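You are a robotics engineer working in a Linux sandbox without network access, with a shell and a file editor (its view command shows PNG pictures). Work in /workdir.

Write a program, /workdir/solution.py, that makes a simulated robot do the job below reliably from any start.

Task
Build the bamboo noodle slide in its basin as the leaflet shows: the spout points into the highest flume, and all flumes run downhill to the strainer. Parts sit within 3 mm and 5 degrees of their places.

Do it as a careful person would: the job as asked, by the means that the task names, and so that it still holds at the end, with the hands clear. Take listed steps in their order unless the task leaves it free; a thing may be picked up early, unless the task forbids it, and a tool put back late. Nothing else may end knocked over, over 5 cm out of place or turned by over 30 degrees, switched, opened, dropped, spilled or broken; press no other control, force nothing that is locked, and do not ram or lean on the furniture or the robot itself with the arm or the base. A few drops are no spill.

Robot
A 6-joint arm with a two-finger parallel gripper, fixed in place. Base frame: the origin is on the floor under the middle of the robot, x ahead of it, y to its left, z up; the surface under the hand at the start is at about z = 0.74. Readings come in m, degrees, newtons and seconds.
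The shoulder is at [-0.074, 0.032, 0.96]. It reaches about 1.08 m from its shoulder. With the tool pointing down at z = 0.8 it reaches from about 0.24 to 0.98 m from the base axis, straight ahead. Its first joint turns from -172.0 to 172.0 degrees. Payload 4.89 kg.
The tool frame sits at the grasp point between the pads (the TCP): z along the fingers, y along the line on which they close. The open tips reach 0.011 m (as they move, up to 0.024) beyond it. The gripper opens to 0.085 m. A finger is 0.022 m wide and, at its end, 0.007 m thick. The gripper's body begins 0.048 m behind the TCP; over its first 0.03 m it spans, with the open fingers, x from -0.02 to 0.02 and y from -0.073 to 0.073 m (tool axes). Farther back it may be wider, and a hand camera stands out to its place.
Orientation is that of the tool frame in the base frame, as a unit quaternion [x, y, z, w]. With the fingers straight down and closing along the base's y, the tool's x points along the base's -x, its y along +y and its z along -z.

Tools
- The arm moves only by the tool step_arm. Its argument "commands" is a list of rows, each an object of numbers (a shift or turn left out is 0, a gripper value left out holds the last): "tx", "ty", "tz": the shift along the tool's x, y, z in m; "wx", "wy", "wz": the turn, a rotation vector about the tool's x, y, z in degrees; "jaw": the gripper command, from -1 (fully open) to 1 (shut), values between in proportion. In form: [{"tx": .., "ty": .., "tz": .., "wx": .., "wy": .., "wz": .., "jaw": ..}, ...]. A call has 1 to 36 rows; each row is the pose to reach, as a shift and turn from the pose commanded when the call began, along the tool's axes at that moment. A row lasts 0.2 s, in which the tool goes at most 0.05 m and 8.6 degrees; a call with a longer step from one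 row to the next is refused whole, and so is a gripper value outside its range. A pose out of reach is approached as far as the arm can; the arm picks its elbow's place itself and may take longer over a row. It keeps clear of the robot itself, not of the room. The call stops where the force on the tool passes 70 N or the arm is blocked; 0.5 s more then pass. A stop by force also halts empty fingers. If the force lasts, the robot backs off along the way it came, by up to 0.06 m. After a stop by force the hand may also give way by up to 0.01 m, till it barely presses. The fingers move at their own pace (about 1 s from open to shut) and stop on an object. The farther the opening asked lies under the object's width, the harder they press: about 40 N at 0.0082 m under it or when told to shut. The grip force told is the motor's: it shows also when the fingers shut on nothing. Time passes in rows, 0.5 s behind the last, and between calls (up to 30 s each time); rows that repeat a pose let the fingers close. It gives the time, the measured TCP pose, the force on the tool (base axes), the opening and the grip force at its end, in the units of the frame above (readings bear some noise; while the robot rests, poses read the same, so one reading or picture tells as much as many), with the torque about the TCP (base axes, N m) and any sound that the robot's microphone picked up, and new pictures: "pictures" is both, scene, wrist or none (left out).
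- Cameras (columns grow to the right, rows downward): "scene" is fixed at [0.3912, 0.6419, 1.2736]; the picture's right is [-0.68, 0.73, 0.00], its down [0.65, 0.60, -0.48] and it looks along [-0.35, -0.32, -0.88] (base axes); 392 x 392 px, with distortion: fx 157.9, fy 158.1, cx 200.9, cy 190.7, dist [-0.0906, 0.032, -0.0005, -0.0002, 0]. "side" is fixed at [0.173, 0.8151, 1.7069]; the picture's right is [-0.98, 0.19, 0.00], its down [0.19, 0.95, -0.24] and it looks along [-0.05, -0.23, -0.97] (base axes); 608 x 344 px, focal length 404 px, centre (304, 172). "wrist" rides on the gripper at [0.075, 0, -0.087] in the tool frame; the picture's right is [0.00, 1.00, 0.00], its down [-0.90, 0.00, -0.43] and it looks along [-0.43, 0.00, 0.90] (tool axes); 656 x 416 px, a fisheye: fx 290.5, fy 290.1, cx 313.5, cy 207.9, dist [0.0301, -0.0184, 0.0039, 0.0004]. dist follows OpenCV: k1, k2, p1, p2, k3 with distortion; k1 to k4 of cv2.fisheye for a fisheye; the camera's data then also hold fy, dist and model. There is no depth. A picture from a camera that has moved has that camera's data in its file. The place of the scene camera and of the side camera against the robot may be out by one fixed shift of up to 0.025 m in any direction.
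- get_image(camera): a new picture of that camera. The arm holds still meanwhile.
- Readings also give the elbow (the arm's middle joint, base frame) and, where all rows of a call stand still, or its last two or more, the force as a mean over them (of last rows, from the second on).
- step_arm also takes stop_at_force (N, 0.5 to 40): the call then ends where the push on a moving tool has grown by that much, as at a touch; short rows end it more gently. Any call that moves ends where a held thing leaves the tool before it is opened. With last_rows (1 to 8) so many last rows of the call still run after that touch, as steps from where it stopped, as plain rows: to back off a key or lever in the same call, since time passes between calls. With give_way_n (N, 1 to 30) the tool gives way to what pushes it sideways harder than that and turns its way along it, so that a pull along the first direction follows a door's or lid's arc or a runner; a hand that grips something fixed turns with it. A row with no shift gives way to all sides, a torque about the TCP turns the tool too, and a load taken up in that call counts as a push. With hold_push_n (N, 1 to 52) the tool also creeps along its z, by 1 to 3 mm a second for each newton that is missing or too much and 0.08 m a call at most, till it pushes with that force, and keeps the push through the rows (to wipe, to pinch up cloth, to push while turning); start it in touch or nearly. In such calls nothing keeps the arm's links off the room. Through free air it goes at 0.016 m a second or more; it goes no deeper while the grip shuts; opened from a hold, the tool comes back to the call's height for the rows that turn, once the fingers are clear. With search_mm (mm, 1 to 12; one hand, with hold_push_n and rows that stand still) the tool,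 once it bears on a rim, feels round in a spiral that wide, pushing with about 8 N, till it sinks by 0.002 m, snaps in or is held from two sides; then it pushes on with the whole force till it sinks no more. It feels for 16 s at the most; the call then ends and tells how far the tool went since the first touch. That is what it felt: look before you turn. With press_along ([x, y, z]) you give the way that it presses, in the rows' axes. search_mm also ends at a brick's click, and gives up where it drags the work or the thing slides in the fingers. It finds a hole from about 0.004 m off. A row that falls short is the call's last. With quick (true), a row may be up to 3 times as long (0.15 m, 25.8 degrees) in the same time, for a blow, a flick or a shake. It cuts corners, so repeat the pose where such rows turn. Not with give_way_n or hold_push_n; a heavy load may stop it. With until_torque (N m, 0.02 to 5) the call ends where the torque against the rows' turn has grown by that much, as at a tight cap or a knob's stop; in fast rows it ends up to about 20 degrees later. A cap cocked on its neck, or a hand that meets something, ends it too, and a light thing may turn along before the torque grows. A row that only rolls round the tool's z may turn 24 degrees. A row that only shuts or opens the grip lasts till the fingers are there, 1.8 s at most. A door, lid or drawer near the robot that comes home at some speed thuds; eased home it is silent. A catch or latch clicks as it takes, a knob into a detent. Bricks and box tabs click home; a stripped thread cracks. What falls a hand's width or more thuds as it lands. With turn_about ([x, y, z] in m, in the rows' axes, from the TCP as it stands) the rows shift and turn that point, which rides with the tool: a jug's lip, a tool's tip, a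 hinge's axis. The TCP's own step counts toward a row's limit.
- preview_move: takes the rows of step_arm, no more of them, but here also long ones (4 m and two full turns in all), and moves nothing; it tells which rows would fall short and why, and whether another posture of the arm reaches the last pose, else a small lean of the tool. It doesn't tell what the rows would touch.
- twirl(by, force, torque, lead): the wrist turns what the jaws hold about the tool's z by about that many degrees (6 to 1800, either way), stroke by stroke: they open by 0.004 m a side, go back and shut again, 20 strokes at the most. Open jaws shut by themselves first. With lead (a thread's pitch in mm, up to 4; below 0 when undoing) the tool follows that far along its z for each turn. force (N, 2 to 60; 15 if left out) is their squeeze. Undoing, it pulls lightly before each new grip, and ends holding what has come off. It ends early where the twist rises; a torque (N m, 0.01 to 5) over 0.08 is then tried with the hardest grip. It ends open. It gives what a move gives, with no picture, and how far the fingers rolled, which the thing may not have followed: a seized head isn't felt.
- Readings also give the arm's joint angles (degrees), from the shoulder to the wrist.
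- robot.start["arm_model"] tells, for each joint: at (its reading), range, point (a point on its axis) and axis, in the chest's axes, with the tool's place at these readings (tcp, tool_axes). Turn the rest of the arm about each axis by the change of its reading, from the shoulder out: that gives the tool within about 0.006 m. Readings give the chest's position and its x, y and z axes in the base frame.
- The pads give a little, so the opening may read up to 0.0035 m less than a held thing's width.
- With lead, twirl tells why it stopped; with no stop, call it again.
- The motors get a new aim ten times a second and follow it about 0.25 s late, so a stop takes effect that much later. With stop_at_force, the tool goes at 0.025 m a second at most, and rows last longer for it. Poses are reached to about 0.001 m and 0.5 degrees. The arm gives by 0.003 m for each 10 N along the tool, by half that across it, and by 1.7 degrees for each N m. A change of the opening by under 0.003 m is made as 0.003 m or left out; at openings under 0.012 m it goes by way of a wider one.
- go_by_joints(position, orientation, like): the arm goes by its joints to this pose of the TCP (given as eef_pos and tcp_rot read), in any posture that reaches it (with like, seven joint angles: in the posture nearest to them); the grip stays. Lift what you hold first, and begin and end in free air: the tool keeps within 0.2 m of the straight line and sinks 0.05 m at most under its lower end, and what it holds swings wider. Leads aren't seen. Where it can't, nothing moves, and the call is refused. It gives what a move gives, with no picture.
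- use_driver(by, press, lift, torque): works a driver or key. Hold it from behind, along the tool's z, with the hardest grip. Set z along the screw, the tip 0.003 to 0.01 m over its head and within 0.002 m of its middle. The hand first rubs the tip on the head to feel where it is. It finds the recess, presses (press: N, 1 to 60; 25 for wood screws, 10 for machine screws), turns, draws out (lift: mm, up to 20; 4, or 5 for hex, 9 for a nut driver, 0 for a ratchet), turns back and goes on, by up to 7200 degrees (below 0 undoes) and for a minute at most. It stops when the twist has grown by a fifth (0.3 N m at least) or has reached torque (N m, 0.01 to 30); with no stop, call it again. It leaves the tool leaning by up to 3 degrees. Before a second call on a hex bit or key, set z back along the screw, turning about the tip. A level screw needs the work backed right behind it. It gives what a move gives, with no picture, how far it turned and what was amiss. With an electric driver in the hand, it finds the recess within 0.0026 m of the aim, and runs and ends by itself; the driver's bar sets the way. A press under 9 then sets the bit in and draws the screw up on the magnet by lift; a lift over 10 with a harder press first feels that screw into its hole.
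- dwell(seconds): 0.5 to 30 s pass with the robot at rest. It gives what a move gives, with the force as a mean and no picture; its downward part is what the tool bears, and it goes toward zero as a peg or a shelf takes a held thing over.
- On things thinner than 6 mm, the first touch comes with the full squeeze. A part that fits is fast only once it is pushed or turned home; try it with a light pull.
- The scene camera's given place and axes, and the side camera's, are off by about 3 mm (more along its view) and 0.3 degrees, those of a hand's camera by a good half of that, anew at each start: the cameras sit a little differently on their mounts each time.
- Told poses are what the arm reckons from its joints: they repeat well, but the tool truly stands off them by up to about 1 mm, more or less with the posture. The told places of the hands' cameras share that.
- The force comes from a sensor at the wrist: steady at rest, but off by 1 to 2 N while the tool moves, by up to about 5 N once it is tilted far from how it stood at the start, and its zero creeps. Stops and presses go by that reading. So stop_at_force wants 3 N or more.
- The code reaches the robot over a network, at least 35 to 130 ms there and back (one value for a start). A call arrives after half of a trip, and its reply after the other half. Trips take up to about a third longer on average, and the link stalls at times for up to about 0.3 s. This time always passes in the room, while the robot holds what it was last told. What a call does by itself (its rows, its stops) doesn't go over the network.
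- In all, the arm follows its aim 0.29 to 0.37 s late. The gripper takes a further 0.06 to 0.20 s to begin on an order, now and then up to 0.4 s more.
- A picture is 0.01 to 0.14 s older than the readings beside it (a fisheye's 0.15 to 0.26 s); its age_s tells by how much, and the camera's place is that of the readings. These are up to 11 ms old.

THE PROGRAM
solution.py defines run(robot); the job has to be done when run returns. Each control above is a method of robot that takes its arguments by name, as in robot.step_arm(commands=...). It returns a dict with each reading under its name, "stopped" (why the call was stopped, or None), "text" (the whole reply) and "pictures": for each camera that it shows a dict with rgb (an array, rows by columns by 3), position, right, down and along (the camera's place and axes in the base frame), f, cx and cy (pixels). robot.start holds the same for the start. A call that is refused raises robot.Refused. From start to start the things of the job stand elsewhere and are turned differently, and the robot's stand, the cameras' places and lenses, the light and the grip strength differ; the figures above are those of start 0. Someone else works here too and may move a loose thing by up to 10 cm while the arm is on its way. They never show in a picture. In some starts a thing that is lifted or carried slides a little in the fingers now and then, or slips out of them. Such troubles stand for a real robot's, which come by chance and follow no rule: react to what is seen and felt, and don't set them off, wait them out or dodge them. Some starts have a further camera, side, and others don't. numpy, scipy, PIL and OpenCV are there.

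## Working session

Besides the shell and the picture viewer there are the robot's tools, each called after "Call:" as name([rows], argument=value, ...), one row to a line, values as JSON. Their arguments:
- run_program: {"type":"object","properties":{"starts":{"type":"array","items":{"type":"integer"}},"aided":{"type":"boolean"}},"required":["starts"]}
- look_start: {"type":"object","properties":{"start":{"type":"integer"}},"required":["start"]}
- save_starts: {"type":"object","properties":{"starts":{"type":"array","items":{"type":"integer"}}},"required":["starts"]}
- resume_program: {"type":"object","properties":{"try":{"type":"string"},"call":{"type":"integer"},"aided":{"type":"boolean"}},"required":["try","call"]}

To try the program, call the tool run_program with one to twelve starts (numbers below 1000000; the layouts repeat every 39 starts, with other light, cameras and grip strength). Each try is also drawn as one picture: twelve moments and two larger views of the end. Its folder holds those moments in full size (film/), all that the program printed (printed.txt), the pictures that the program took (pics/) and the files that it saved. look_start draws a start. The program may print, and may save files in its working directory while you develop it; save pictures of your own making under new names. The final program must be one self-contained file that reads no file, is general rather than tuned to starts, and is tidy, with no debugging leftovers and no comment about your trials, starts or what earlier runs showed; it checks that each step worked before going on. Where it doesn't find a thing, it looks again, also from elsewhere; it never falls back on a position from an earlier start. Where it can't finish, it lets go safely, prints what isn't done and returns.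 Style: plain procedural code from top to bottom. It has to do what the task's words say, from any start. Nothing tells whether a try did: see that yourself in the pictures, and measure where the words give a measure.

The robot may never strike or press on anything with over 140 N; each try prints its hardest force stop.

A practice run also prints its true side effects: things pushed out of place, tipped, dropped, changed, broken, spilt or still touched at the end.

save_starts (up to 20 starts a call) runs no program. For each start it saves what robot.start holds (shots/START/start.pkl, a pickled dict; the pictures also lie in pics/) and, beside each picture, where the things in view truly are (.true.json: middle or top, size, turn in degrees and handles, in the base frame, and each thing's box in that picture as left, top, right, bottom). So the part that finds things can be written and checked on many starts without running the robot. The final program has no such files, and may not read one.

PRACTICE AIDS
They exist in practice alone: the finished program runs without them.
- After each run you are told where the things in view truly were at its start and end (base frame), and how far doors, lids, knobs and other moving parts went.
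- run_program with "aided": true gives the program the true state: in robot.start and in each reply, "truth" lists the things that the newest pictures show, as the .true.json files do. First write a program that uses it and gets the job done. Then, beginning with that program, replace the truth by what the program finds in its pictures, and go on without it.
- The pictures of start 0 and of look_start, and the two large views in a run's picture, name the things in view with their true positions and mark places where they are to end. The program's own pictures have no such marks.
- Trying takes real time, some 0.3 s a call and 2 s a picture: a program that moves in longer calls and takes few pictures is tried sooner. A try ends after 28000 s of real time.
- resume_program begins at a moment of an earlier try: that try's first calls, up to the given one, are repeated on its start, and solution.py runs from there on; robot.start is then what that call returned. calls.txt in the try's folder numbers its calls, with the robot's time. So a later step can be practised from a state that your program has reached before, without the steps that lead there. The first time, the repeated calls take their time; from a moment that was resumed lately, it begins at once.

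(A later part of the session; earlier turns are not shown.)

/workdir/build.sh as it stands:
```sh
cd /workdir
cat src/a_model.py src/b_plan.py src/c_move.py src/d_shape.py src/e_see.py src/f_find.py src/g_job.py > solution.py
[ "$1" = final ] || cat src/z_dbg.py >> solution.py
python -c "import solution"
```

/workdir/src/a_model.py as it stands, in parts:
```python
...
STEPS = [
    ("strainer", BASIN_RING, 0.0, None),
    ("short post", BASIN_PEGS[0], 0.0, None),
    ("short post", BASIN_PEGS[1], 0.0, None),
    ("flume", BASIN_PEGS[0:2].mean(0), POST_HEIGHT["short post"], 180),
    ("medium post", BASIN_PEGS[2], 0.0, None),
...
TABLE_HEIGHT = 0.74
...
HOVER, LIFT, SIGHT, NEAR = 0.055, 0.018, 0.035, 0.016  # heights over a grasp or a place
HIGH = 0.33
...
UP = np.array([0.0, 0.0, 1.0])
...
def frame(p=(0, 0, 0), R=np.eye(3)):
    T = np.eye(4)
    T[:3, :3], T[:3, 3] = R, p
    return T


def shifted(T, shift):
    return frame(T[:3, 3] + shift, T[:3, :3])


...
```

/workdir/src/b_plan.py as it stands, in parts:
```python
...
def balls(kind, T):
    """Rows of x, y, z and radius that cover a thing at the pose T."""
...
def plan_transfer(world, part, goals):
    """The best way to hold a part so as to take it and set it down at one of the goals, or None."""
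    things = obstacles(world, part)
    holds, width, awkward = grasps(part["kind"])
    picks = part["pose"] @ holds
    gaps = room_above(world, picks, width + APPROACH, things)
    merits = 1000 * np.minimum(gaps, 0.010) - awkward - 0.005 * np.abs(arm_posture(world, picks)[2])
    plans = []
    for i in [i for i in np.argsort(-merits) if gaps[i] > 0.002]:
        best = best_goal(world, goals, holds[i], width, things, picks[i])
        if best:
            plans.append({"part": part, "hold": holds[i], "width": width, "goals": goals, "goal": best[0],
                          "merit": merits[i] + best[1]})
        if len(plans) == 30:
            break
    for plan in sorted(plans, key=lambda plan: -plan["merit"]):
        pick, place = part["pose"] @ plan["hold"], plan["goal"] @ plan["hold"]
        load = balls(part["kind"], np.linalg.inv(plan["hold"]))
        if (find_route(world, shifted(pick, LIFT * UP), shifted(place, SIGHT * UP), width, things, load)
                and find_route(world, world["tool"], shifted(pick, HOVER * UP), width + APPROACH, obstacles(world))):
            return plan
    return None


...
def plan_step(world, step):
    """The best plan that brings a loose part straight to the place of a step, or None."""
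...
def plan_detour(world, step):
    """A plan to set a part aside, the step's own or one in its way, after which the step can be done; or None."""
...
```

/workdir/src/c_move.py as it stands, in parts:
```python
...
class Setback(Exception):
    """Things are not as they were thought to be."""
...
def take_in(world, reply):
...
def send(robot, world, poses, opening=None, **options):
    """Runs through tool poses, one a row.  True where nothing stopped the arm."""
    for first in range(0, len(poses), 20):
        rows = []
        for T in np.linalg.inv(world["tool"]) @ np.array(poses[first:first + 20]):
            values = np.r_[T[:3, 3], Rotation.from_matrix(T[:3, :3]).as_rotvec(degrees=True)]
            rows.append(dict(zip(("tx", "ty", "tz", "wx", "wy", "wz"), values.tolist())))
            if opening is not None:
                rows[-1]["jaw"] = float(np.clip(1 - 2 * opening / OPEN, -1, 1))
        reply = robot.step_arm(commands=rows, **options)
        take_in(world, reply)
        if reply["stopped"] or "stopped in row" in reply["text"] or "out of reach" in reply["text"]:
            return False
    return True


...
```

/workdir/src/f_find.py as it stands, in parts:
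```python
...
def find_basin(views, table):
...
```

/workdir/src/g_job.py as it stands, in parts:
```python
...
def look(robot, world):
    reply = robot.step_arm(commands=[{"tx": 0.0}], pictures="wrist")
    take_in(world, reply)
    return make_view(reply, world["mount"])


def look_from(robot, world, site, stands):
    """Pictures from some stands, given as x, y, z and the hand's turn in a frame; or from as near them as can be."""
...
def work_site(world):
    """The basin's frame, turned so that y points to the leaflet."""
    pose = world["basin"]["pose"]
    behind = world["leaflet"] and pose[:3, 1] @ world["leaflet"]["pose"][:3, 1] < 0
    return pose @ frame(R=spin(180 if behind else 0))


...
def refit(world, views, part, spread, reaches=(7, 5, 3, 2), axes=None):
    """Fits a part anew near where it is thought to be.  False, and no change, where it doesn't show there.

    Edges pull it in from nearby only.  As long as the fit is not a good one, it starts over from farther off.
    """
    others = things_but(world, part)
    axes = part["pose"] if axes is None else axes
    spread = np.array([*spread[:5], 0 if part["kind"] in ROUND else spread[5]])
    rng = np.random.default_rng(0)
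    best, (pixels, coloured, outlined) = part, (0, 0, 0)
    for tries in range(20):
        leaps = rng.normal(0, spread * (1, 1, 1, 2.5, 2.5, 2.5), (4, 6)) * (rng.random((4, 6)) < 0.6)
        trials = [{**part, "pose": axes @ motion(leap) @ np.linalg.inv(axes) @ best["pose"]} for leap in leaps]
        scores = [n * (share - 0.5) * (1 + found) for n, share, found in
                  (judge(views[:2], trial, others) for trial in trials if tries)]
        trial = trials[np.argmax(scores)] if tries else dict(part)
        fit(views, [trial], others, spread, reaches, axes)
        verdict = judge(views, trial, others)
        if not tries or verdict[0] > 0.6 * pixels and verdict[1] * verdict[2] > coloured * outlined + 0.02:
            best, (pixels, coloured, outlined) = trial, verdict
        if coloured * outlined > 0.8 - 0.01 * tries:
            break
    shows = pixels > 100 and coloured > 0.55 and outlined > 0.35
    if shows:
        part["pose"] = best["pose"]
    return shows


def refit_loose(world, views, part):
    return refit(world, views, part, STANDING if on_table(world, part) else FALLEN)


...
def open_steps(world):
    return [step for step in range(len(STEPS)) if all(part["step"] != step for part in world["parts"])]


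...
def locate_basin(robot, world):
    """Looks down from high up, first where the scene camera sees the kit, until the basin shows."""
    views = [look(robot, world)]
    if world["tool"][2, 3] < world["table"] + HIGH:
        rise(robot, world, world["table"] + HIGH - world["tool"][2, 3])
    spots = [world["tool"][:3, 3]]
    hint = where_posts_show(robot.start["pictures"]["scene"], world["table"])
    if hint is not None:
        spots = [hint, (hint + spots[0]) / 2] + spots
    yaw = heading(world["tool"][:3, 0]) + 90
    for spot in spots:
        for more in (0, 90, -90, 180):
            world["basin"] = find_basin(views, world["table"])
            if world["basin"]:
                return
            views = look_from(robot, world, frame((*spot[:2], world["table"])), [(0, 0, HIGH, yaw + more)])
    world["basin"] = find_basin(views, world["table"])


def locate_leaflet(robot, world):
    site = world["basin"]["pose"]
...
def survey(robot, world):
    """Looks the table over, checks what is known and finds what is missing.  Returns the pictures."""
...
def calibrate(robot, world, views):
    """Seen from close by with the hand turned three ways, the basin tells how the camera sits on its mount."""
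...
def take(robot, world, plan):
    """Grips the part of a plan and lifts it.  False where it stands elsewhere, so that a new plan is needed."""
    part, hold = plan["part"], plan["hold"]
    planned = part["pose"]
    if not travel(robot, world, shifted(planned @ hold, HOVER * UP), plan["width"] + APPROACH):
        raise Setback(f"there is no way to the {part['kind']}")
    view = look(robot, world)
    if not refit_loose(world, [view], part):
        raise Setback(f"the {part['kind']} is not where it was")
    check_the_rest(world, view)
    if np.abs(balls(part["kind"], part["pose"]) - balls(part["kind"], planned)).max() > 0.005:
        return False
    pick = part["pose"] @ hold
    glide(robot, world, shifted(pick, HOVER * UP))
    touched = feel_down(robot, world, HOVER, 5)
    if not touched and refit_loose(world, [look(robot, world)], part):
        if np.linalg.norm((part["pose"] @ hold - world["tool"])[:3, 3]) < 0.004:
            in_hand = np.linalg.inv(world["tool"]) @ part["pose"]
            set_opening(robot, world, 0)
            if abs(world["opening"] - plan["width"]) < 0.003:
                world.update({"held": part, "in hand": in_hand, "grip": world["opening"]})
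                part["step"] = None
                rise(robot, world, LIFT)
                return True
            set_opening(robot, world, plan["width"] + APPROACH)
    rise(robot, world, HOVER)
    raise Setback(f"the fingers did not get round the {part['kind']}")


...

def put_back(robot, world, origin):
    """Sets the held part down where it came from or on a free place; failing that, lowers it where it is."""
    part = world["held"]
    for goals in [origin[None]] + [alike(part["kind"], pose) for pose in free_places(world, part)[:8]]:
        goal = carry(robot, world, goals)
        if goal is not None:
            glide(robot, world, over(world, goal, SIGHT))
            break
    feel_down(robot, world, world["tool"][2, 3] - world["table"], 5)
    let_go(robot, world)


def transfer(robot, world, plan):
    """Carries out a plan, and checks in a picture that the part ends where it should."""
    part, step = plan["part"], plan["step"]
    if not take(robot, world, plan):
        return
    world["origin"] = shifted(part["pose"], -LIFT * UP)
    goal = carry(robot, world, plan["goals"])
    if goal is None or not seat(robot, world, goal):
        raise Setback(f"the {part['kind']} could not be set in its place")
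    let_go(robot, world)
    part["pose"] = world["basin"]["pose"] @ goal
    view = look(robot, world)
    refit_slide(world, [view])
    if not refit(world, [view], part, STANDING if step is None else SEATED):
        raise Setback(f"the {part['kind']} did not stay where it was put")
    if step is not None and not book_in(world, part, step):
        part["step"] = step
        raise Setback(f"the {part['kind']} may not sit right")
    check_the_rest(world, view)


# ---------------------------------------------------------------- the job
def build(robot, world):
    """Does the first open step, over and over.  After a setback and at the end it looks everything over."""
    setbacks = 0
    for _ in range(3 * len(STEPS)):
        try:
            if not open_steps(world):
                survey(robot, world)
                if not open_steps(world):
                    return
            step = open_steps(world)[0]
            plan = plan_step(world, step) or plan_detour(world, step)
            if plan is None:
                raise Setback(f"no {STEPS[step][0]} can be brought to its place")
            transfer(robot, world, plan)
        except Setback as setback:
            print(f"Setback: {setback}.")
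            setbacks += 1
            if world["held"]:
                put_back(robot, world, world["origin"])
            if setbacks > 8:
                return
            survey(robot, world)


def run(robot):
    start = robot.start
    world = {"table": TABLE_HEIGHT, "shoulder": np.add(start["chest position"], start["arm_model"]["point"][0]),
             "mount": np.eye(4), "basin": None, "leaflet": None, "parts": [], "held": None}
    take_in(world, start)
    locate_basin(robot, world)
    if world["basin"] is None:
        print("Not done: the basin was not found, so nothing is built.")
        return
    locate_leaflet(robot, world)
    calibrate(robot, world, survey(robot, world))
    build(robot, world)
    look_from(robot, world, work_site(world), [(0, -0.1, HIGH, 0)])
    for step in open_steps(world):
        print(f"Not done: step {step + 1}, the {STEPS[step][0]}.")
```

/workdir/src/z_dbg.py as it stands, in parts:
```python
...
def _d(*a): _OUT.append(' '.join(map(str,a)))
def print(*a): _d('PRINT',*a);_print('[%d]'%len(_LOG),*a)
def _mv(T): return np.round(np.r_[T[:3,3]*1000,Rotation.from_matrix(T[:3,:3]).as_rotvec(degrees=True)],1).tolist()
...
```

```bash
cd /workdir && grep -A12 "^STEP 0" runs/011_start5/dbg.txt | cut -c1-150 | head -14; echo; grep -B8 -A3 "slipped" runs/011_start10/dbg.txt | cut -c1-190; grep -A30 "slipped" runs/011_start10/dbg.txt | grep "search\|strainer" | cut -c1-150; for s in 2 27 29 4 20 10 15; do grep "refit.*True" runs/011_start$s/dbg.txt | awk -F'd \\[' '{split($2,a,",");if(a[1]^2+a[2]^2>100)print "'$s'",$0}' | cut -c1-120; done; grep -h "depth" runs/011*/dbg.txt | awk 'NR%2==0{printf "%s%s%s ",$2,$3,$4}'
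```

```text
STEP 0 strainer merit 17.9 lean 0 0
 26 93.0 travel<take<transfer [0.0384, 0.8479, 0.827] F [0.0, -0.1, 0.0] w 0.0724  
 27 93.8 look<take<transfer [0.0384, 0.8479, 0.8273] F [-0.1, -0.2, 0.0] w 0.0724  
      refit strainer True 10091 0.83 0.93 d [-46.7, -20.3, 0.0, 0.0, 0.0, 0.0] err [-0.4, -0.3, 0.0]  tilt 0/0.0
STEP 0 strainer merit 17.8 lean 0 0
 28 97.9 travel<take<transfer [-0.0101, 0.8285, 0.8275] F [0.3, 0.2, 0.6] w 0.0724  
 29 98.8 look<take<transfer [-0.0101, 0.8285, 0.8277] F [0.2, 0.0, 0.5] w 0.0724  
      refit strainer True 8671 0.97 0.96 d [0.3, 0.2, 0.0, 0.0, -0.0, 0.0] err [-0.1, -0.2, 0.0]  tilt 0/0.0
 30 99.9 glide<take<transfer [-0.0087, 0.8288, 0.8275] F [0.4, -0.1, 0.5] w 0.0724  
 31 104.4 feel_down<take<transfer [-0.0085, 0.8288, 0.7724] F [-0.2, -0.5, -0.2] w 0.0724  
 32 105.2 look<take<transfer [-0.0085, 0.8289, 0.7727] F [-0.4, -0.4, 0.0] w 0.0724  
      refit strainer True 16584 0.97 0.89 d [0.0, -0.1, 0.0, 0.0, -0.0, 0.0] err [-0.0, -0.2, 0.0]  tilt 0/0.0
 33 107.2 set_opening<take<transfer [-0.0085, 0.8289, 0.7729] F [-0.5, -0.5, 0.0] w 0.0544  
 34 108.4 glide<rise<take [-0.0087, 0.8288, 0.791] F [0.0, 0.2, -0.6] w 0.0544  

      refit strainer True 8544 0.98 0.94 d [0.4, -0.4, 0.0, 0.0, -0.0, 0.0] err [-0.3, 0.3, 0.0]  tilt 0/0.0
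 40 123.1 glide<take<transfer [0.0746, 0.8589, 0.8279] F [0.9, -0.5, 0.2] w 0.0724  
 41 127.6 feel_down<take<transfer [0.0747, 0.859, 0.7733] F [1.2, 0.3, 0.3] w 0.0724  
 42 128.5 look<take<transfer [0.0747, 0.859, 0.7733] F [1.1, 0.3, 0.3] w 0.0724  
      refit strainer True 16321 0.98 0.87 d [-0.1, -0.1, 0.0, 0.0, -0.0, 0.0] err [-0.4, 0.2, 0.0]  tilt 0/0.0
 43 130.7 set_opening<take<transfer [0.0746, 0.859, 0.7735] F [1.2, 0.0, 0.4] w 0.0548  
 44 132.0 glide<rise<take [0.0745, 0.8585, 0.7916] F [0.9, 0.1, -0.5] w 0.0548  
 45 133.8 travel<carry<transfer [0.0875, 0.834, 0.8466] F [0.5, 0.4, -0.9] w 0.0132 ['stopped in row 6: the held thing left the tool; the commanded pose is '] stopped in row 6: the held thin
PRINT Setback: the strainer slipped out of the fingers.
 46 138.5 travel<look_from<survey [0.2688, 0.4234, 1.0705] F [0.7, -0.6, -0.4] w 0.0852  
 47 139.4 travel<look_from<survey [0.268, 0.4247, 1.0695] F [0.9, 0.2, 0.4] w 0.0852  
 48 140.3 look<look_from<survey [0.268, 0.4245, 1.0697] F [0.9, 0.0, 0.4] w 0.0852  
PRINT Setback: the strainer slipped out of the fingers.
      search strainer 0.2s ([0.09, 0.886, 0.74], 0.63, 'err [-0.9, 0.9, 0.0]  tilt 0/0.0')
STEP 0 strainer merit 17.8 lean 0 0
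      refit strainer True 8608 0.98 0.94 d [0.6, -0.4, 0.0, 0.0, -0.0, -0.0] err [-0.3, 0.5, 0.0]  tilt 0/0.0
[-0.0,-0.1,1.0] [0.0,0.3,0.9] [0.3,-0.2,1.0] [0.5,0.2,0.7] [0.9,0.1,0.3] [0.5,-0.5,0.6] [0.3,0.9,1.3] [1.1,-0.2,0.2] [0.6,-0.1,0.4] [-0.1,0.6,0.6] [0.3,-0.4,2.0] [0.3,-0.3,1.3] [0.3,0.3,-0.4] [-0.5,0.2,0.3] [0.1,0.0,0.4] [0.1,0.0,0.6] [0.4,0.4,0.5] [0.0,0.1,0.9] [0.4,0.1,-0.0] [0.3,0.6,0.7] [0.2,0.6,1.1] [0.4,-0.3,0.2] [0.6,0.0,0.7] [-0.4,-0.1,0.9] [0.1,0.0,0.6] [0.7,-0.5,-0.1] [0.3,0.5,0.7] [-0.1,-0.5,1.0] [0.1,-0.8,0.1] [0.0,0.3,0.5] 
```

```bash
cd /workdir && python - <<'E'
s=open('src/g_job.py').read()
def rep(a,b):
    global s
    assert a in s,a
    s=s.replace(a,b)
rep('shows = pixels > 100 and coloured > 0.55 and outlined > 0.35','shows = pixels > 100 and coloured > 0.45 and outlined > 0.45')
i=s.index('# ---------------------------------------------------------------- the job')
s=s[:i]+'''# ---------------------------------------------------------------- the job
def work(robot, world):
    """Does what is due next.  True once all steps are done and a last look has borne that out."""
    if world["held"]:
        put_back(robot, world)
    if world["basin"] is None:
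        locate_basin(robot, world)
        locate_leaflet(robot, world)
    if world["unsure"] or not open_steps(world):
        views = survey(robot, world)
        if world["kit area"] is None:
            calibrate(robot, world, views)
        world["unsure"] = False
        if not open_steps(world):
            return True
    step = open_steps(world)[0]
    plan = plan_step(world, step) or plan_detour(world, step)
    if plan is None:
        raise Setback(f"no {STEPS[step][0]} can be brought to its place")
    transfer(robot, world, plan)
    return False


def withdraw(robot, world):
    """Leaves the hand empty, open and well above the table."""
    if world["held"]:
        put_back(robot, world)
    if world["basin"]:
        look_from(robot, world, work_site(world), [(0, -0.1, HIGH, 0)])


def run(robot):
    start = robot.start
    world = {"table": TABLE_HEIGHT, "shoulder": np.add(start["chest position"], start["arm_model"]["point"][0]),
             "mount": np.eye(4), "basin": None, "leaflet": None, "kit area": None, "parts": [], "held": None,
             "unsure": True}
    take_in(world, start)
    in_a_row = 0
    for _ in range(5 * len(STEPS)):
        try:
            if work(robot, world):
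                break
            in_a_row = 0
        except Setback as setback:
            print(f"Setback: {setback}.")
            world["unsure"] = True
            in_a_row += 1
            if in_a_row == 4:
                break
    for _ in range(2):
        try:
            withdraw(robot, world)
            break
        except Setback as setback:
            print(f"Setback: {setback}.")
    if open_steps(world):
        print("Not done:", ", ".join(f"step {step + 1} ({STEPS[step][0]})" for step in open_steps(world)))
'''
rep('''    world["basin"] = find_basin(views, world["table"])


def locate_leaflet''','''    raise Setback("the basin was not found")


def locate_leaflet''')
rep('''    views = [look(robot, world)]
    if world["tool"][2, 3] < world["table"] + HIGH:''','''    if world["tool"][2, 3] < world["table"] + HIGH:''')
rep('''            world["basin"] = find_basin(views, world["table"])
            if world["basin"]:
                return
            views = look_from(robot, world, frame((*spot[:2], world["table"])), [(0, 0, HIGH, yaw + more)])
''','''            views = look_from(robot, world, frame((*spot[:2], world["table"])), [(0, 0, HIGH, yaw + more)])
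            world["basin"] = find_basin(views, world["table"])
            if world["basin"]:
                return
''')
rep('def put_back(robot, world, origin):','def put_back(robot, world):')
rep('[origin[None]]','[world["origin"][None]]')
rep('''    world["origin"] = shifted(part["pose"], -LIFT * UP)
''','')
rep('''"grip": world["opening"]})''','''"grip": world["opening"], "origin": part["pose"]})''')
rep('''    view = look(robot, world)
    if not refit_loose(world, [view], part):
''','''    view = look(robot, world)
    part["tried"] = [*part.get("tried", []), world["tool"]]
    if not refit_loose(world, [view], part):
''')
rep('''balls(part["kind"], planned)).max() > 0.005:
''','''balls(part["kind"], planned)).max() > 0.005:
        part["tried"] = []
''')
open('src/g_job.py','w').write(s)
s=open('src/b_plan.py').read()
rep('''    plans = []
    for i in [i''','''    for tried in part.get("tried", []):  # another side is worth a try where one has failed
        merits -= 5 * (np.sum(picks[:, :3, :3] * tried[:3, :3], (1, 2)) > 2.7)
    plans = []
    for i in [i''')
open('src/b_plan.py','w').write(s)
s=open('src/c_move.py').read()
rep('''        reply = robot.step_arm(commands=rows, **options)
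''','''        try:
            reply = robot.step_arm(commands=rows, **options)
        except robot.Refused as refusal:
            raise Setback(f"a move was refused ({refusal})") from None
''')
open('src/c_move.py','w').write(s)
s=open('src/z_dbg.py').read()
rep("_print('[%d]'%len(_LOG),*a)","_print(('[%d] '%len(_LOG)+' '.join(map(str,a)))[:70])")
open('src/z_dbg.py','w').write(s)
E
cat > stat.py.txt <<'E'
E
rm stat.py.txt; cat > ev.py <<'E'
"""python ev.py RUNPREFIX: per-run summary from the logs"""
import glob,sys,re,pickle
import numpy as np
for d in sorted(glob.glob(f'runs/{sys.argv[1]}_*'),key=lambda d:int(d.split('start')[1])):
    try:T=open(d+'/dbg.txt').read().split('\n')
    except Exception as e: print(d,e);continue
    out=[];step=None;last=None
    for i,l in enumerate(T):
        if l.startswith('STEP'):step=l.split()[1]
        m=re.match(r'\s+depth \[(.*?)\]',l)
        if m and abs(float(m[1].split(',')[2]))>2.5 and 'depth' in T[i-2]:out.append(f'{step}:perch{m[1].split(",")[2]}')
        m=re.match(r'\s+refit (.*?) (True|False) (\d+) (\S+) (\S+) d \[(.*?)\](.*)',l)
        if m:
            dd=np.array(eval(m[6]));tag=[x for x in T[max(i-14,0):i] if re.match(r' *\d+ \d',x)][-1:] or ['0 0 ?'];tag=tag[0].split()
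            if m[2]=='False':out.append(f'{step}:[{tag[0]}]NO {m[1][:5]} {m[3]} {m[4]} {m[5]}')
            elif 'measure' in tag[2] and (np.abs(dd[3:]).max()>2 or np.abs(dd[:3]).max()>3.5):out.append(f'{step}:slid{np.abs(dd[:3]).max():.0f}mm/{np.abs(dd[3:]).max():.0f}d')
            elif 'measure' not in tag[2] and np.abs(dd[:3]).max()>6:out.append(f'{step}:[{tag[0]}]moved {m[1][:5]} {np.abs(dd[:3]).max():.0f}')
        if 'left the tool' in l:out.append(f'{step}:[{l.split()[0]}]SLIP z{float(l.split("]")[0].split(",")[-1])-.74:.3f}')
        if 'search' in l and 'None' in l:out.append(f'{step}:miss {l.split()[1]}')
    print(d.split('_')[1],T[-2],' '.join(out)[:420])
E
sh build.sh
```

```text
(no output)
```

Call:
run_program(starts=[2,5,27,29,4,20,10,15,32,35], aided=true)

```text
start 2: the program ran to its end; ended at 590 s after 274 calls; force stops 0; side effects: none; picture: runs/012_start2/film.png
truly, at the start (base frame, m): somen slide basin middle [0.495, 0.325, 0.75], turned -135.0 degrees; short bamboo post middle [0.262, 0.313, 0.759], turned -44.0 degrees; short bamboo post middle [0.307, 0.199, 0.759], turned -49.0 degrees; bamboo flume middle [0.385, 0.468, 0.765], turned -134.0 degrees; medium bamboo post middle [0.451, 0.137, 0.78], turned 33.0 degrees; medium bamboo post middle [0.438, 0.052, 0.78], turned 3.0 degrees; bamboo flume middle [0.633, 0.448, 0.765], turned -55.0 degrees; tall bamboo post middle [0.351, 0.221, 0.801], turned -151.0 degrees; tall bamboo post middle [0.283, 0.263, 0.801], turned -117.0 degrees; bamboo flume middle [0.7, 0.516, 0.765], turned -38.0 degrees; bamboo riser middle [0.39, 0.146, 0.829], turned -162.0 degrees; spout cup middle [0.537, 0.544, 0.763], turned -92.0 degrees; noodle strainer middle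 [0.582, 0.658, 0.757], turned -110.0 degrees
truly, at the end (base frame, m): somen slide basin middle [0.494, 0.324, 0.751], turned -135.0 degrees; short bamboo post middle [0.262, 0.313, 0.759], turned -44.0 degrees; short bamboo post middle [0.307, 0.199, 0.759], turned -49.0 degrees; bamboo flume middle [0.385, 0.468, 0.765], turned -134.0 degrees; medium bamboo post middle [0.451, 0.137, 0.78], turned 33.0 degrees; medium bamboo post middle [0.438, 0.052, 0.78], turned 3.0 degrees; bamboo flume middle [0.633, 0.448, 0.765], turned -55.0 degrees; tall bamboo post middle [0.351, 0.221, 0.801], turned -151.0 degrees; tall bamboo post middle [0.283, 0.263, 0.801], turned -117.0 degrees; bamboo flume middle [0.7, 0.516, 0.765], turned -38.0 degrees; bamboo riser middle [0.39, 0.146, 0.829], turned -162.0 degrees; spout cup middle [0.537, 0.544, 0.763], turned -92.0 degrees; noodle strainer middle [0.579, 0.652, 0.757], turned -79.0 degrees; slide leaflet middle [0.714, 0.173, 0.873], turned -134.0 degrees
[74] Setback: the strainer could not be set in its place.
[137] Setback: the strainer could not be set in its place.
[205] Setback: the strainer could not be set in its place.
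[267] Setback: the strainer could not be set in its place.
[275] Not done: step 1 (strainer), step 2 (short post), step 3 (short

start 5: the program ran to its end; ended at 539 s after 260 calls; force stops 0; side effects: none; picture: runs/012_start5/film.png
truly, at the start (base frame, m): somen slide basin middle [0.185, 0.575, 0.75], turned 92.0 degrees; short bamboo post middle [0.016, 0.35, 0.759], turned -43.0 degrees; short bamboo post middle [0.072, 0.401, 0.759], turned -50.0 degrees; bamboo flume middle [0.021, 0.576, 0.765], turned -92.0 degrees; medium bamboo post middle [-0.008, 0.415, 0.78], turned -152.0 degrees; medium bamboo post middle [-0.04, 0.58, 0.78], turned 136.0 degrees; bamboo flume middle [0.198, 0.743, 0.765], turned 1.0 degrees; tall bamboo post middle [0.258, 0.405, 0.801], turned -67.0 degrees; tall bamboo post middle [0.133, 0.353, 0.801], turned -129.0 degrees; bamboo flume middle [0.212, 0.818, 0.765], turned -8.0 degrees; bamboo riser middle [0.291, 0.332, 0.829], turned -61.0 degrees; spout cup middle [0.012, 0.76, 0.763], turned 12.0 degrees; noodle strainer middle [0.038, 0.848, 0.757], turned -74.0 degrees; slide leaflet middle [0.422, 0.584, 0.873], turned -89.0 degrees
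truly, at the end (base frame, m): somen slide basin middle [0.185, 0.575, 0.75], turned 92.0 degrees; short bamboo post middle [0.253, 0.575, 0.767], turned -44.0 degrees; short bamboo post middle [0.25, 0.655, 0.767], turned -16.0 degrees; bamboo flume middle [0.168, 0.663, 0.843], turned 2.0 degrees; medium bamboo post middle [0.209, 0.664, 0.788], turned -165.0 degrees; medium bamboo post middle [0.128, 0.662, 0.788], turned 121.0 degrees; bamboo flume middle [0.252, 0.615, 0.801], turned -88.0 degrees; tall bamboo post middle [0.121, 0.619, 0.809], turned -50.0 degrees; tall bamboo post middle [0.124, 0.539, 0.809], turned -113.0 degrees; bamboo flume middle [0.123, 0.579, 0.885], turned 92.0 degrees; bamboo riser middle [0.126, 0.478, 0.837], turned -5.0 degrees; spout cup middle [0.125, 0.493, 0.939], turned 95.0 degrees; noodle strainer middle [0.249, 0.518, 0.765], turned -103.0 degrees; slide leaflet middle [0.422, 0.584, 0.873], turned -89.0 degrees

start 27: the program ran to its end; ended at 551 s after 256 calls; force stops 0; side effects: none; picture: runs/012_start27/film.png
truly, at the start (base frame, m): somen slide basin middle [0.182, 0.652, 0.75], turned -91.0 degrees; short bamboo post middle [0.245, 0.411, 0.759], turned -126.0 degrees; short bamboo post middle [0.003, 0.417, 0.759], turned -38.0 degrees; bamboo flume middle [0.002, 0.626, 0.765], turned 73.0 degrees; medium bamboo post middle [0.153, 0.378, 0.78], turned 152.0 degrees; medium bamboo post middle [0.288, 0.472, 0.78], turned 21.0 degrees; bamboo flume middle [0.153, 0.851, 0.765], turned -6.0 degrees; tall bamboo post middle [0.172, 0.484, 0.801], turned -86.0 degrees; tall bamboo post middle [0.053, 0.386, 0.801], turned -100.0 degrees; bamboo flume middle [0.221, 0.937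, 0.765], turned -5.0 degrees; bamboo riser middle [0.333, 0.406, 0.829], turned -77.0 degrees; spout cup middle [0.006, 0.788, 0.763], turned -154.0 degrees; noodle strainer middle [0.003, 0.877, 0.757], turned -92.0 degrees
truly, at the end (base frame, m): somen slide basin middle [0.182, 0.652, 0.75], turned -91.0 degrees; short bamboo post middle [0.113, 0.575, 0.767], turned -97.0 degrees; short bamboo post middle [0.114, 0.655, 0.767], turned -55.0 degrees; bamboo flume middle [0.113, 0.615, 0.801], turned 90.0 degrees; medium bamboo post middle [0.235, 0.564, 0.788], turned 148.0 degrees; medium bamboo post middle [0.154, 0.565, 0.788], turned 36.0 degrees; bamboo flume middle [0.194, 0.565, 0.843], turned 180.0 degrees; tall bamboo post middle [0.243, 0.605, 0.809], turned -71.0 degrees; tall bamboo post middle [0.244, 0.686, 0.809], turned -113.0 degrees; bamboo flume middle [0.243, 0.646, 0.885], turned -91.0 degrees; bamboo riser middle [0.244, 0.746, 0.837], turned -45.0 degrees; spout cup middle [0.244, 0.732, 0.939], turned -92.0 degrees; noodle strainer middle [0.12, 0.713, 0.765], turned -106.0 degrees; slide leaflet middle [0.426, 0.663, 0.873], turned -90.0 degrees

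start 29: the program ran to its end; ended at 606 s after 289 calls; force stops 0; side effects: none; picture: runs/012_start29/film.png
truly, at the start (base frame, m): somen slide basin middle [0.484, 0.319, 0.75], turned -139.0 degrees; short bamboo post middle [0.268, 0.248, 0.759], turned -73.0 degrees; short bamboo post middle [0.216, 0.146, 0.759], turned 174.0 degrees; bamboo flume middle [0.364, 0.421, 0.765], turned -133.0 degrees; medium bamboo post middle [0.376, 0.124, 0.78], turned -175.0 degrees; medium bamboo post middle [0.251, 0.305, 0.78], turned 122.0 degrees; bamboo flume middle [0.597, 0.459, 0.765], turned -43.0 degrees; tall bamboo post middle [0.339, 0.161, 0.801], turned -169.0 degrees; tall bamboo post middle [0.223, 0.213, 0.801], turned -101.0 degrees; bamboo flume middle [0.661, 0.505, 0.765], turned -45.0 degrees; bamboo riser middle [0.332, 0.07, 0.829], turned -133.0 degrees; spout cup middle [0.458, 0.531, 0.763], turned -147.0 degrees; noodle strainer middle [0.523, 0.598, 0.757], turned -143.0 degrees
truly, at the end (base frame, m): somen slide basin middle [0.484, 0.319, 0.75], turned -139.0 degrees; short bamboo post middle [0.38, 0.32, 0.767], turned -76.0 degrees; short bamboo post middle [0.44, 0.372, 0.767], turned -131.0 degrees; bamboo flume middle [0.425, 0.251, 0.843], turned 131.0 degrees; medium bamboo post middle [0.452, 0.221, 0.788], turned -165.0 degrees; medium bamboo post middle [0.4, 0.281, 0.788], turned 118.0 degrees; bamboo flume middle [0.41, 0.345, 0.801], turned 41.0 degrees; tall bamboo post middle [0.489, 0.242, 0.809], turned -148.0 degrees; tall bamboo post middle [0.55, 0.294, 0.809], turned -103.0 degrees; bamboo flume middle [0.519, 0.268, 0.885], turned -139.0 degrees; bamboo riser middle [0.596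, 0.335, 0.837], turned -92.0 degrees; spout cup middle [0.585, 0.325, 0.939], turned -139.0 degrees; noodle strainer middle [0.487, 0.404, 0.765], turned -148.0 degrees; slide leaflet middle [0.62, 0.115, 0.873], turned -133.0 degrees
[72] aside tall post

start 4: the program ran to its end; ended at 564 s after 268 calls; force stops 0; side effects: none; picture: runs/012_start4/film.png
truly, at the start (base frame, m): somen slide basin middle [0.199, 0.569, 0.75], turned -87.0 degrees; short bamboo post middle [-0.022, 0.346, 0.759], turned 128.0 degrees; short bamboo post middle [0.233, 0.385, 0.759], turned -91.0 degrees; bamboo flume middle [-0.009, 0.56, 0.765], turned -86.0 degrees; medium bamboo post middle [0.276, 0.324, 0.78], turned 10.0 degrees; medium bamboo post middle [0.093, 0.4, 0.78], turned -172.0 degrees; bamboo flume middle [0.208, 0.748, 0.765], turned -2.0 degrees; tall bamboo post middle [0.124, 0.337, 0.801], turned -111.0 degrees; tall bamboo post middle [0.17, 0.285, 0.801], turned -104.0 degrees; bamboo flume middle [0.204, 0.821, 0.765], turned 2.0 degrees; bamboo riser middle [0.228, 0.299, 0.829], turned -67.0 degrees; spout cup middle [0.006, 0.698, 0.763], turned -166.0 degrees; noodle strainer middle [0.04, 0.808, 0.757], turned 86.0 degrees; slide leaflet middle [0.425, 0.63, 0.873], turned -90.0 degrees
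truly, at the end (base frame, m): somen slide basin middle [0.199, 0.569, 0.75], turned -87.0 degrees; short bamboo post middle [0.131, 0.568, 0.767], turned 132.0 degrees; short bamboo post middle [0.135, 0.488, 0.767], turned -72.0 degrees; bamboo flume middle [0.218, 0.483, 0.843], turned -177.0 degrees; medium bamboo post middle [0.258, 0.484, 0.788], turned 30.0 degrees; medium bamboo post middle [0.177, 0.48, 0.788], turned 115.0 degrees; bamboo flume middle [0.132, 0.528, 0.801], turned 94.0 degrees; tall bamboo post middle [0.263, 0.527, 0.809], turned -92.0 degrees; tall bamboo post middle [0.26, 0.607, 0.809], turned -99.0 degrees; bamboo flume middle [0.261, 0.566, 0.885], turned -87.0 degrees; bamboo riser middle [0.256, 0.668, 0.837], turned -46.0 degrees; spout cup middle [0.257, 0.652, 0.939], turned -88.0 degrees; noodle strainer middle [0.134, 0.626, 0.765], turned 73.0 degrees; slide leaflet middle [0.425, 0.63, 0.873], turned -90.0 degrees

start 20: the program ran to its end; ended at 701 s after 340 calls; force stops 0; side effects: none; picture: runs/012_start20/film.png
truly, at the start (base frame, m): somen slide basin middle [0.23, 0.603, 0.75], turned -90.0 degrees; short bamboo post middle [0.403, 0.364, 0.759], turned -178.0 degrees; short bamboo post middle [0.044, 0.408, 0.759], turned 45.0 degrees; bamboo flume middle [0.048, 0.575, 0.765], turned -125.0 degrees; medium bamboo post middle [0.189, 0.41, 0.78], turned -179.0 degrees; medium bamboo post middle [0.055, 0.343, 0.78], turned -108.0 degrees; bamboo flume middle [0.265, 0.791, 0.765], turned -12.0 degrees; tall bamboo post middle [0.144, 0.409, 0.801], turned -105.0 degrees; tall bamboo post middle [0.297, 0.433, 0.801], turned -64.0 degrees; bamboo flume middle [0.167, 0.871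, 0.765], turned -3.0 degrees; bamboo riser middle [0.276, 0.373, 0.829], turned -75.0 degrees; spout cup middle [0.065, 0.763, 0.763], turned -128.0 degrees; noodle strainer middle [0.042, 0.87, 0.757], turned 0.0 degrees; slide leaflet middle [0.469, 0.616, 0.873], turned -88.0 degrees
truly, at the end (base frame, m): somen slide basin middle [0.23, 0.603, 0.75], turned -90.0 degrees; short bamboo post middle [0.162, 0.605, 0.767], turned -147.0 degrees; short bamboo post middle [0.162, 0.525, 0.767], turned 15.0 degrees; bamboo flume middle [0.243, 0.515, 0.843], turned 180.0 degrees; medium bamboo post middle [0.204, 0.516, 0.788], turned -164.0 degrees; medium bamboo post middle [0.284, 0.515, 0.788], turned -122.0 degrees; bamboo flume middle [0.162, 0.566, 0.801], turned 90.0 degrees; tall bamboo post middle [0.291, 0.637, 0.809], turned -105.0 degrees; tall bamboo post middle [0.292, 0.557, 0.809], turned -50.0 degrees; bamboo flume middle [0.292, 0.597, 0.885], turned -90.0 degrees; bamboo riser middle [0.292, 0.699, 0.837], turned -53.0 degrees; spout cup middle [0.292, 0.683, 0.939], turned -90.0 degrees; noodle strainer middle [0.167, 0.663, 0.765], turned -18.0 degrees; slide leaflet middle [0.469, 0.616, 0.873], turned -88.0 degrees
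[245] Setback: the spout cup may not sit right.
[274] Setback: the spout cup may not sit right.
[302] Setback: the spout cup may not sit right.

start 10: the program ran to its end; ended at 612 s after 286 calls; force stops 0; side effects: none; picture: runs/012_start10/film.png
truly, at the start (base frame, m): somen slide basin middle [0.237, 0.595, 0.75], turned -92.0 degrees; short bamboo post middle [0.034, 0.436, 0.759], turned 170.0 degrees; short bamboo post middle [0.234, 0.336, 0.759], turned -117.0 degrees; bamboo flume middle [0.027, 0.619, 0.765], turned 80.0 degrees; medium bamboo post middle [0.182, 0.332, 0.78], turned 163.0 degrees; medium bamboo post middle [0.099, 0.331, 0.78], turned -73.0 degrees; bamboo flume middle [0.227, 0.785, 0.765], turned -6.0 degrees; tall bamboo post middle [0.193, 0.396, 0.801], turned -68.0 degrees; tall bamboo post middle [0.128, 0.426, 0.801], turned -100.0 degrees; bamboo flume middle [0.285, 0.857, 0.765], turned -1.0 degrees; bamboo riser middle [0.328, 0.399, 0.829], turned -116.0 degrees; spout cup middle [0.056, 0.757, 0.763], turned -75.0 degrees; noodle strainer middle [0.075, 0.858, 0.757], turned -177.0 degrees; slide leaflet middle [0.484, 0.625, 0.873], turned -90.0 degrees
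truly, at the end (base frame, m): somen slide basin middle [0.237, 0.595, 0.75], turned -92.0 degrees; short bamboo post middle [0.168, 0.6, 0.767], turned -130.0 degrees; short bamboo post middle [0.165, 0.52, 0.767], turned -90.0 degrees; bamboo flume middle [0.246, 0.507, 0.843], turned 178.0 degrees; medium bamboo post middle [0.287, 0.505, 0.788], turned 167.0 degrees; medium bamboo post middle [0.207, 0.508, 0.788], turned -89.0 degrees; bamboo flume middle [0.166, 0.559, 0.801], turned 88.0 degrees; tall bamboo post middle [0.3, 0.627, 0.809], turned -69.0 degrees; tall bamboo post middle [0.296, 0.547, 0.809], turned -119.0 degrees; bamboo flume middle [0.298, 0.586, 0.885], turned -93.0 degrees; bamboo riser middle [0.302, 0.688, 0.837], turned -87.0 degrees; spout cup middle [0.302, 0.673, 0.939], turned -94.0 degrees; noodle strainer middle [0.177, 0.657, 0.765], turned 167.0 degrees; slide leaflet middle [0.484, 0.625, 0.873], turned -90.0 degrees
[59] Setback: the short post is not where it was.

start 15: the program ran to its end; ended at 553 s after 258 calls; force stops 0; side effects: none; picture: runs/012_start15/film.png
truly, at the start (base frame, m): somen slide basin middle [0.207, 0.643, 0.75], turned -91.0 degrees; short bamboo post middle [0.04, 0.524, 0.759], turned 41.0 degrees; short bamboo post middle [0.015, 0.395, 0.759], turned -105.0 degrees; bamboo flume middle [0.012, 0.646, 0.765], turned -89.0 degrees; medium bamboo post middle [-0.02, 0.51, 0.78], turned 30.0 degrees; medium bamboo post middle [0.068, 0.443, 0.78], turned 3.0 degrees; bamboo flume middle [0.182, 0.825, 0.765], turned 169.0 degrees; tall bamboo post middle [0.151, 0.449, 0.801], turned -104.0 degrees; tall bamboo post middle [0.162, 0.382, 0.801], turned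 -110.0 degrees; bamboo flume middle [0.202, 0.907, 0.765], turned 3.0 degrees; bamboo riser middle [0.276, 0.425, 0.829], turned -113.0 degrees; spout cup middle [0.046, 0.83, 0.763], turned -176.0 degrees; noodle strainer middle [0.0, 0.903, 0.757], turned 89.0 degrees; slide leaflet middle [0.429, 0.655, 0.873], turned -90.0 degrees
truly, at the end (base frame, m): somen slide basin middle [0.207, 0.643, 0.75], turned -91.0 degrees; short bamboo post middle [0.137, 0.567, 0.767], turned 26.0 degrees; short bamboo post middle [0.138, 0.647, 0.767], turned -104.0 degrees; bamboo flume middle [0.218, 0.555, 0.843], turned 179.0 degrees; medium bamboo post middle [0.259, 0.555, 0.788], turned -1.0 degrees; medium bamboo post middle [0.179, 0.556, 0.788], turned -13.0 degrees; bamboo flume middle [0.138, 0.607, 0.801], turned 89.0 degrees; tall bamboo post middle [0.268, 0.596, 0.809], turned -90.0 degrees; tall bamboo post middle [0.269, 0.676, 0.809], turned -110.0 degrees; bamboo flume middle [0.268, 0.636, 0.885], turned -91.0 degrees; bamboo riser middle [0.27, 0.737, 0.837], turned -98.0 degrees; spout cup middle [0.27, 0.722, 0.939], turned -91.0 degrees; noodle strainer middle [0.145, 0.704, 0.765], turned 71.0 degrees; slide leaflet middle [0.429, 0.655, 0.873], turned -90.0 degrees

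start 32: the program ran to its end; ended at 566 s after 257 calls; force stops 0; side effects: none; picture: runs/012_start32/film.png
truly, at the start (base frame, m): somen slide basin middle [0.28, 0.553, 0.75], turned -90.0 degrees; short bamboo post middle [0.395, 0.38, 0.759], turned 73.0 degrees; short bamboo post middle [0.134, 0.273, 0.759], turned -23.0 degrees; bamboo flume middle [0.123, 0.489, 0.765], turned -93.0 degrees; medium bamboo post middle [0.37, 0.327, 0.78], turned -102.0 degrees; medium bamboo post middle [0.125, 0.608, 0.78], turned 100.0 degrees; bamboo flume middle [0.315, 0.741, 0.765], turned -178.0 degrees; tall bamboo post middle [0.285, 0.355, 0.801], turned -94.0 degrees; tall bamboo post middle [0.193, 0.317, 0.801], turned -80.0 degrees; bamboo flume middle [0.284, 0.814, 0.765], turned 3.0 degrees; bamboo riser middle [0.426, 0.31, 0.829], turned -109.0 degrees; spout cup middle [0.102, 0.675, 0.763], turned 0.0 degrees; noodle strainer middle [0.115, 0.799, 0.757], turned 146.0 degrees
truly, at the end (base frame, m): somen slide basin middle [0.28, 0.553, 0.75], turned -90.0 degrees; short bamboo post middle [0.212, 0.475, 0.767], turned 101.0 degrees; short bamboo post middle [0.212, 0.556, 0.767], turned -82.0 degrees; bamboo flume middle [0.212, 0.515, 0.801], turned 90.0 degrees; medium bamboo post middle [0.334, 0.465, 0.788], turned -88.0 degrees; medium bamboo post middle [0.254, 0.465, 0.788], turned 86.0 degrees; bamboo flume middle [0.294, 0.466, 0.843], turned -180.0 degrees; tall bamboo post middle [0.342, 0.508, 0.809], turned -78.0 degrees; tall bamboo post middle [0.341, 0.587, 0.809], turned -64.0 degrees; bamboo flume middle [0.342, 0.547, 0.885], turned -90.0 degrees; bamboo riser middle [0.341, 0.648, 0.837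], turned -76.0 degrees; spout cup middle [0.342, 0.633, 0.939], turned -90.0 degrees; noodle strainer middle [0.217, 0.613, 0.765], turned 132.0 degrees; slide leaflet middle [0.528, 0.584, 0.873], turned -90.0 degrees

start 35: the program ran to its end; ended at 637 s after 300 calls; force stops 0; side effects: none; picture: runs/012_start35/film.png
truly, at the start (base frame, m): somen slide basin middle [0.229, 0.604, 0.75], turned -88.0 degrees; short bamboo post middle [0.052, 0.349, 0.759], turned 105.0 degrees; short bamboo post middle [0.317, 0.354, 0.759], turned 24.0 degrees; bamboo flume middle [0.061, 0.56, 0.765], turned -95.0 degrees; medium bamboo post middle [0.257, 0.4, 0.78], turned 90.0 degrees; medium bamboo post middle [0.061, 0.428, 0.78], turned -120.0 degrees; bamboo flume middle [0.228, 0.786, 0.765], turned 5.0 degrees; tall bamboo post middle [0.202, 0.429, 0.801], turned -73.0 degrees; tall bamboo post middle [0.245, 0.355, 0.801], turned -76.0 degrees; bamboo flume middle [0.218, 0.873, 0.765], turned -1.0 degrees; bamboo riser middle [0.373, 0.345, 0.829], turned -63.0 degrees; spout cup middle [0.051, 0.769, 0.763], turned 56.0 degrees; noodle strainer middle [0.065, 0.898, 0.757], turned 51.0 degrees
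truly, at the end (base frame, m): somen slide basin middle [0.229, 0.604, 0.75], turned -88.0 degrees; short bamboo post middle [0.165, 0.523, 0.767], turned 92.0 degrees; short bamboo post middle [0.161, 0.603, 0.767], turned -19.0 degrees; bamboo flume middle [0.247, 0.517, 0.843], turned -177.0 degrees; medium bamboo post middle [0.287, 0.518, 0.788], turned 92.0 degrees; medium bamboo post middle [0.207, 0.515, 0.788], turned -130.0 degrees; bamboo flume middle [0.164, 0.564, 0.801], turned 92.0 degrees; tall bamboo post middle [0.294, 0.561, 0.809], turned -55.0 degrees; tall bamboo post middle [0.289, 0.641, 0.809], turned -60.0 degrees; bamboo flume middle [0.292, 0.601, 0.885], turned -87.0 degrees; bamboo riser middle [0.287, 0.701, 0.837], turned -34.0 degrees; spout cup middle [0.288, 0.687, 0.939], turned -87.0 degrees; noodle strainer middle [0.164, 0.661, 0.765], turned 37.0 degrees; slide leaflet middle [0.483, 0.593, 0.873], turned -91.0 degrees
[61] aside riser
[153] Setback: the medium post may not sit right.
```

```bash
cd /workdir && python ev.py 012; grep -A24 "^STEP 0" runs/012_start2/dbg.txt | grep "refit\|depth\|slide\|feel" | head -12 | cut -c1-130
```

```text
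start2 cpu 112 0:perch 6.5 0:perch 7.6 0:slid3mm/9d 0:perch 8.7 0:perch 3.8 0:perch 3.7 0:perch 9.9 0:perch 9.0 0:slid7mm/7d 0:perch -2.7 0:slid8mm/6d 0:perch 7.0 0:slid2mm/5d 0:perch 10.1 0:perch 8.9 0:slid1mm/4d 0:perch 10.6 0:slid1mm/3d 0:perch 6.8 0:perch 3.1 0:perch 10.5 0:perch 3.4 0:perch 10.1 0:perch 3.5 0:perch 6.7 0:perch 3.1 0:perch 7.7 0:perch 3.2 0:perch 9.0 0:perch 3.3
start4 cpu 59 9:slid2mm/2d 9:perch 2.6
start5 cpu 70 
start10 cpu 86 None:miss spout 1:[58]NO short 1116 0.00 0.00 1:[68]NO short 649 0.00 0.00 7:slid6mm/2d 7:perch 13.9 7:slid4mm/2d
start15 cpu 59 
start20 cpu 90 
start27 cpu 66 None:[26]moved flume 6
start29 cpu 63 0:[29]moved strai 45 0:perch 3.0 0:slid2mm/5d 2:slid4mm/7d 2:perch 16.0 2:slid3mm/6d
start32 cpu 61 
start35 cpu 88 7:slid12mm/6d 7:perch 13.2 7:perch 13.4 7:slid7mm/3d
      refit strainer True 8259 0.99 0.72 d [0.0, -5.4, 0.0, 0.0, -0.0, 0.0] err [-1.0, -1.5, 0.0]  tilt 0/0.0
      refit strainer True 8244 1.00 0.70 d [0.3, -0.3, 0.0, -0.0, -0.0, -0.0] err [-0.7, -1.7, 0.0]  tilt 0/0.0
 32 123.8 feel_down<take<transfer [0.5821, 0.6563, 0.7728] F [-0.3, -0.6, 0.3] w 0.0724  
      refit strainer True 15392 0.99 0.52 d [0.7, 0.6, 0.0, 0.0, 0.0, -0.0] err [0.0, -1.1, 0.0]  tilt 0/0.0
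      refit strainer True 14311 0.99 0.90 d [-1.8, -2.2, 3.0, -0.1, 0.4, -0.0] err [-2.2, -0.7, 4.1]  tilt 0/0.7
      slide 58486 1.00 0.57 [-0.2, 1.7, 0.1] err [-0.8, 0.1, 0.0] 0.0 tilt 0/0.0 
      refit strainer True 14341 0.99 0.88 d [-0.1, 0.4, -0.1, 0.0, 0.1, -0.0] err [-2.3, -0.5, 3.6]  tilt 1/0.2
      slide 66647 0.99 0.50 [0.0, 0.1, 0.1] err [-0.8, 0.0, 0.0] 0.1 tilt 0/0.0 
 41 140.4 feel_down<seat<transfer [0.4941, 0.4122, 0.786] F [-0.1, -0.4, 0.4] w 0.0548 ['stopped in row 6: the force on the tool c
      depth [0.2, 0.7, 8.1] nudge [0. 0. 0.]
 42 141.8 feel_down<seat<transfer [0.4934, 0.4115, 0.7844] F [-2.3, -2.1, 1.6] w 0.0548 ['stopped in row 4: the force on the tool 
      depth [-0.5, -0.0, 6.5] nudge [0. 0. 0.]
```

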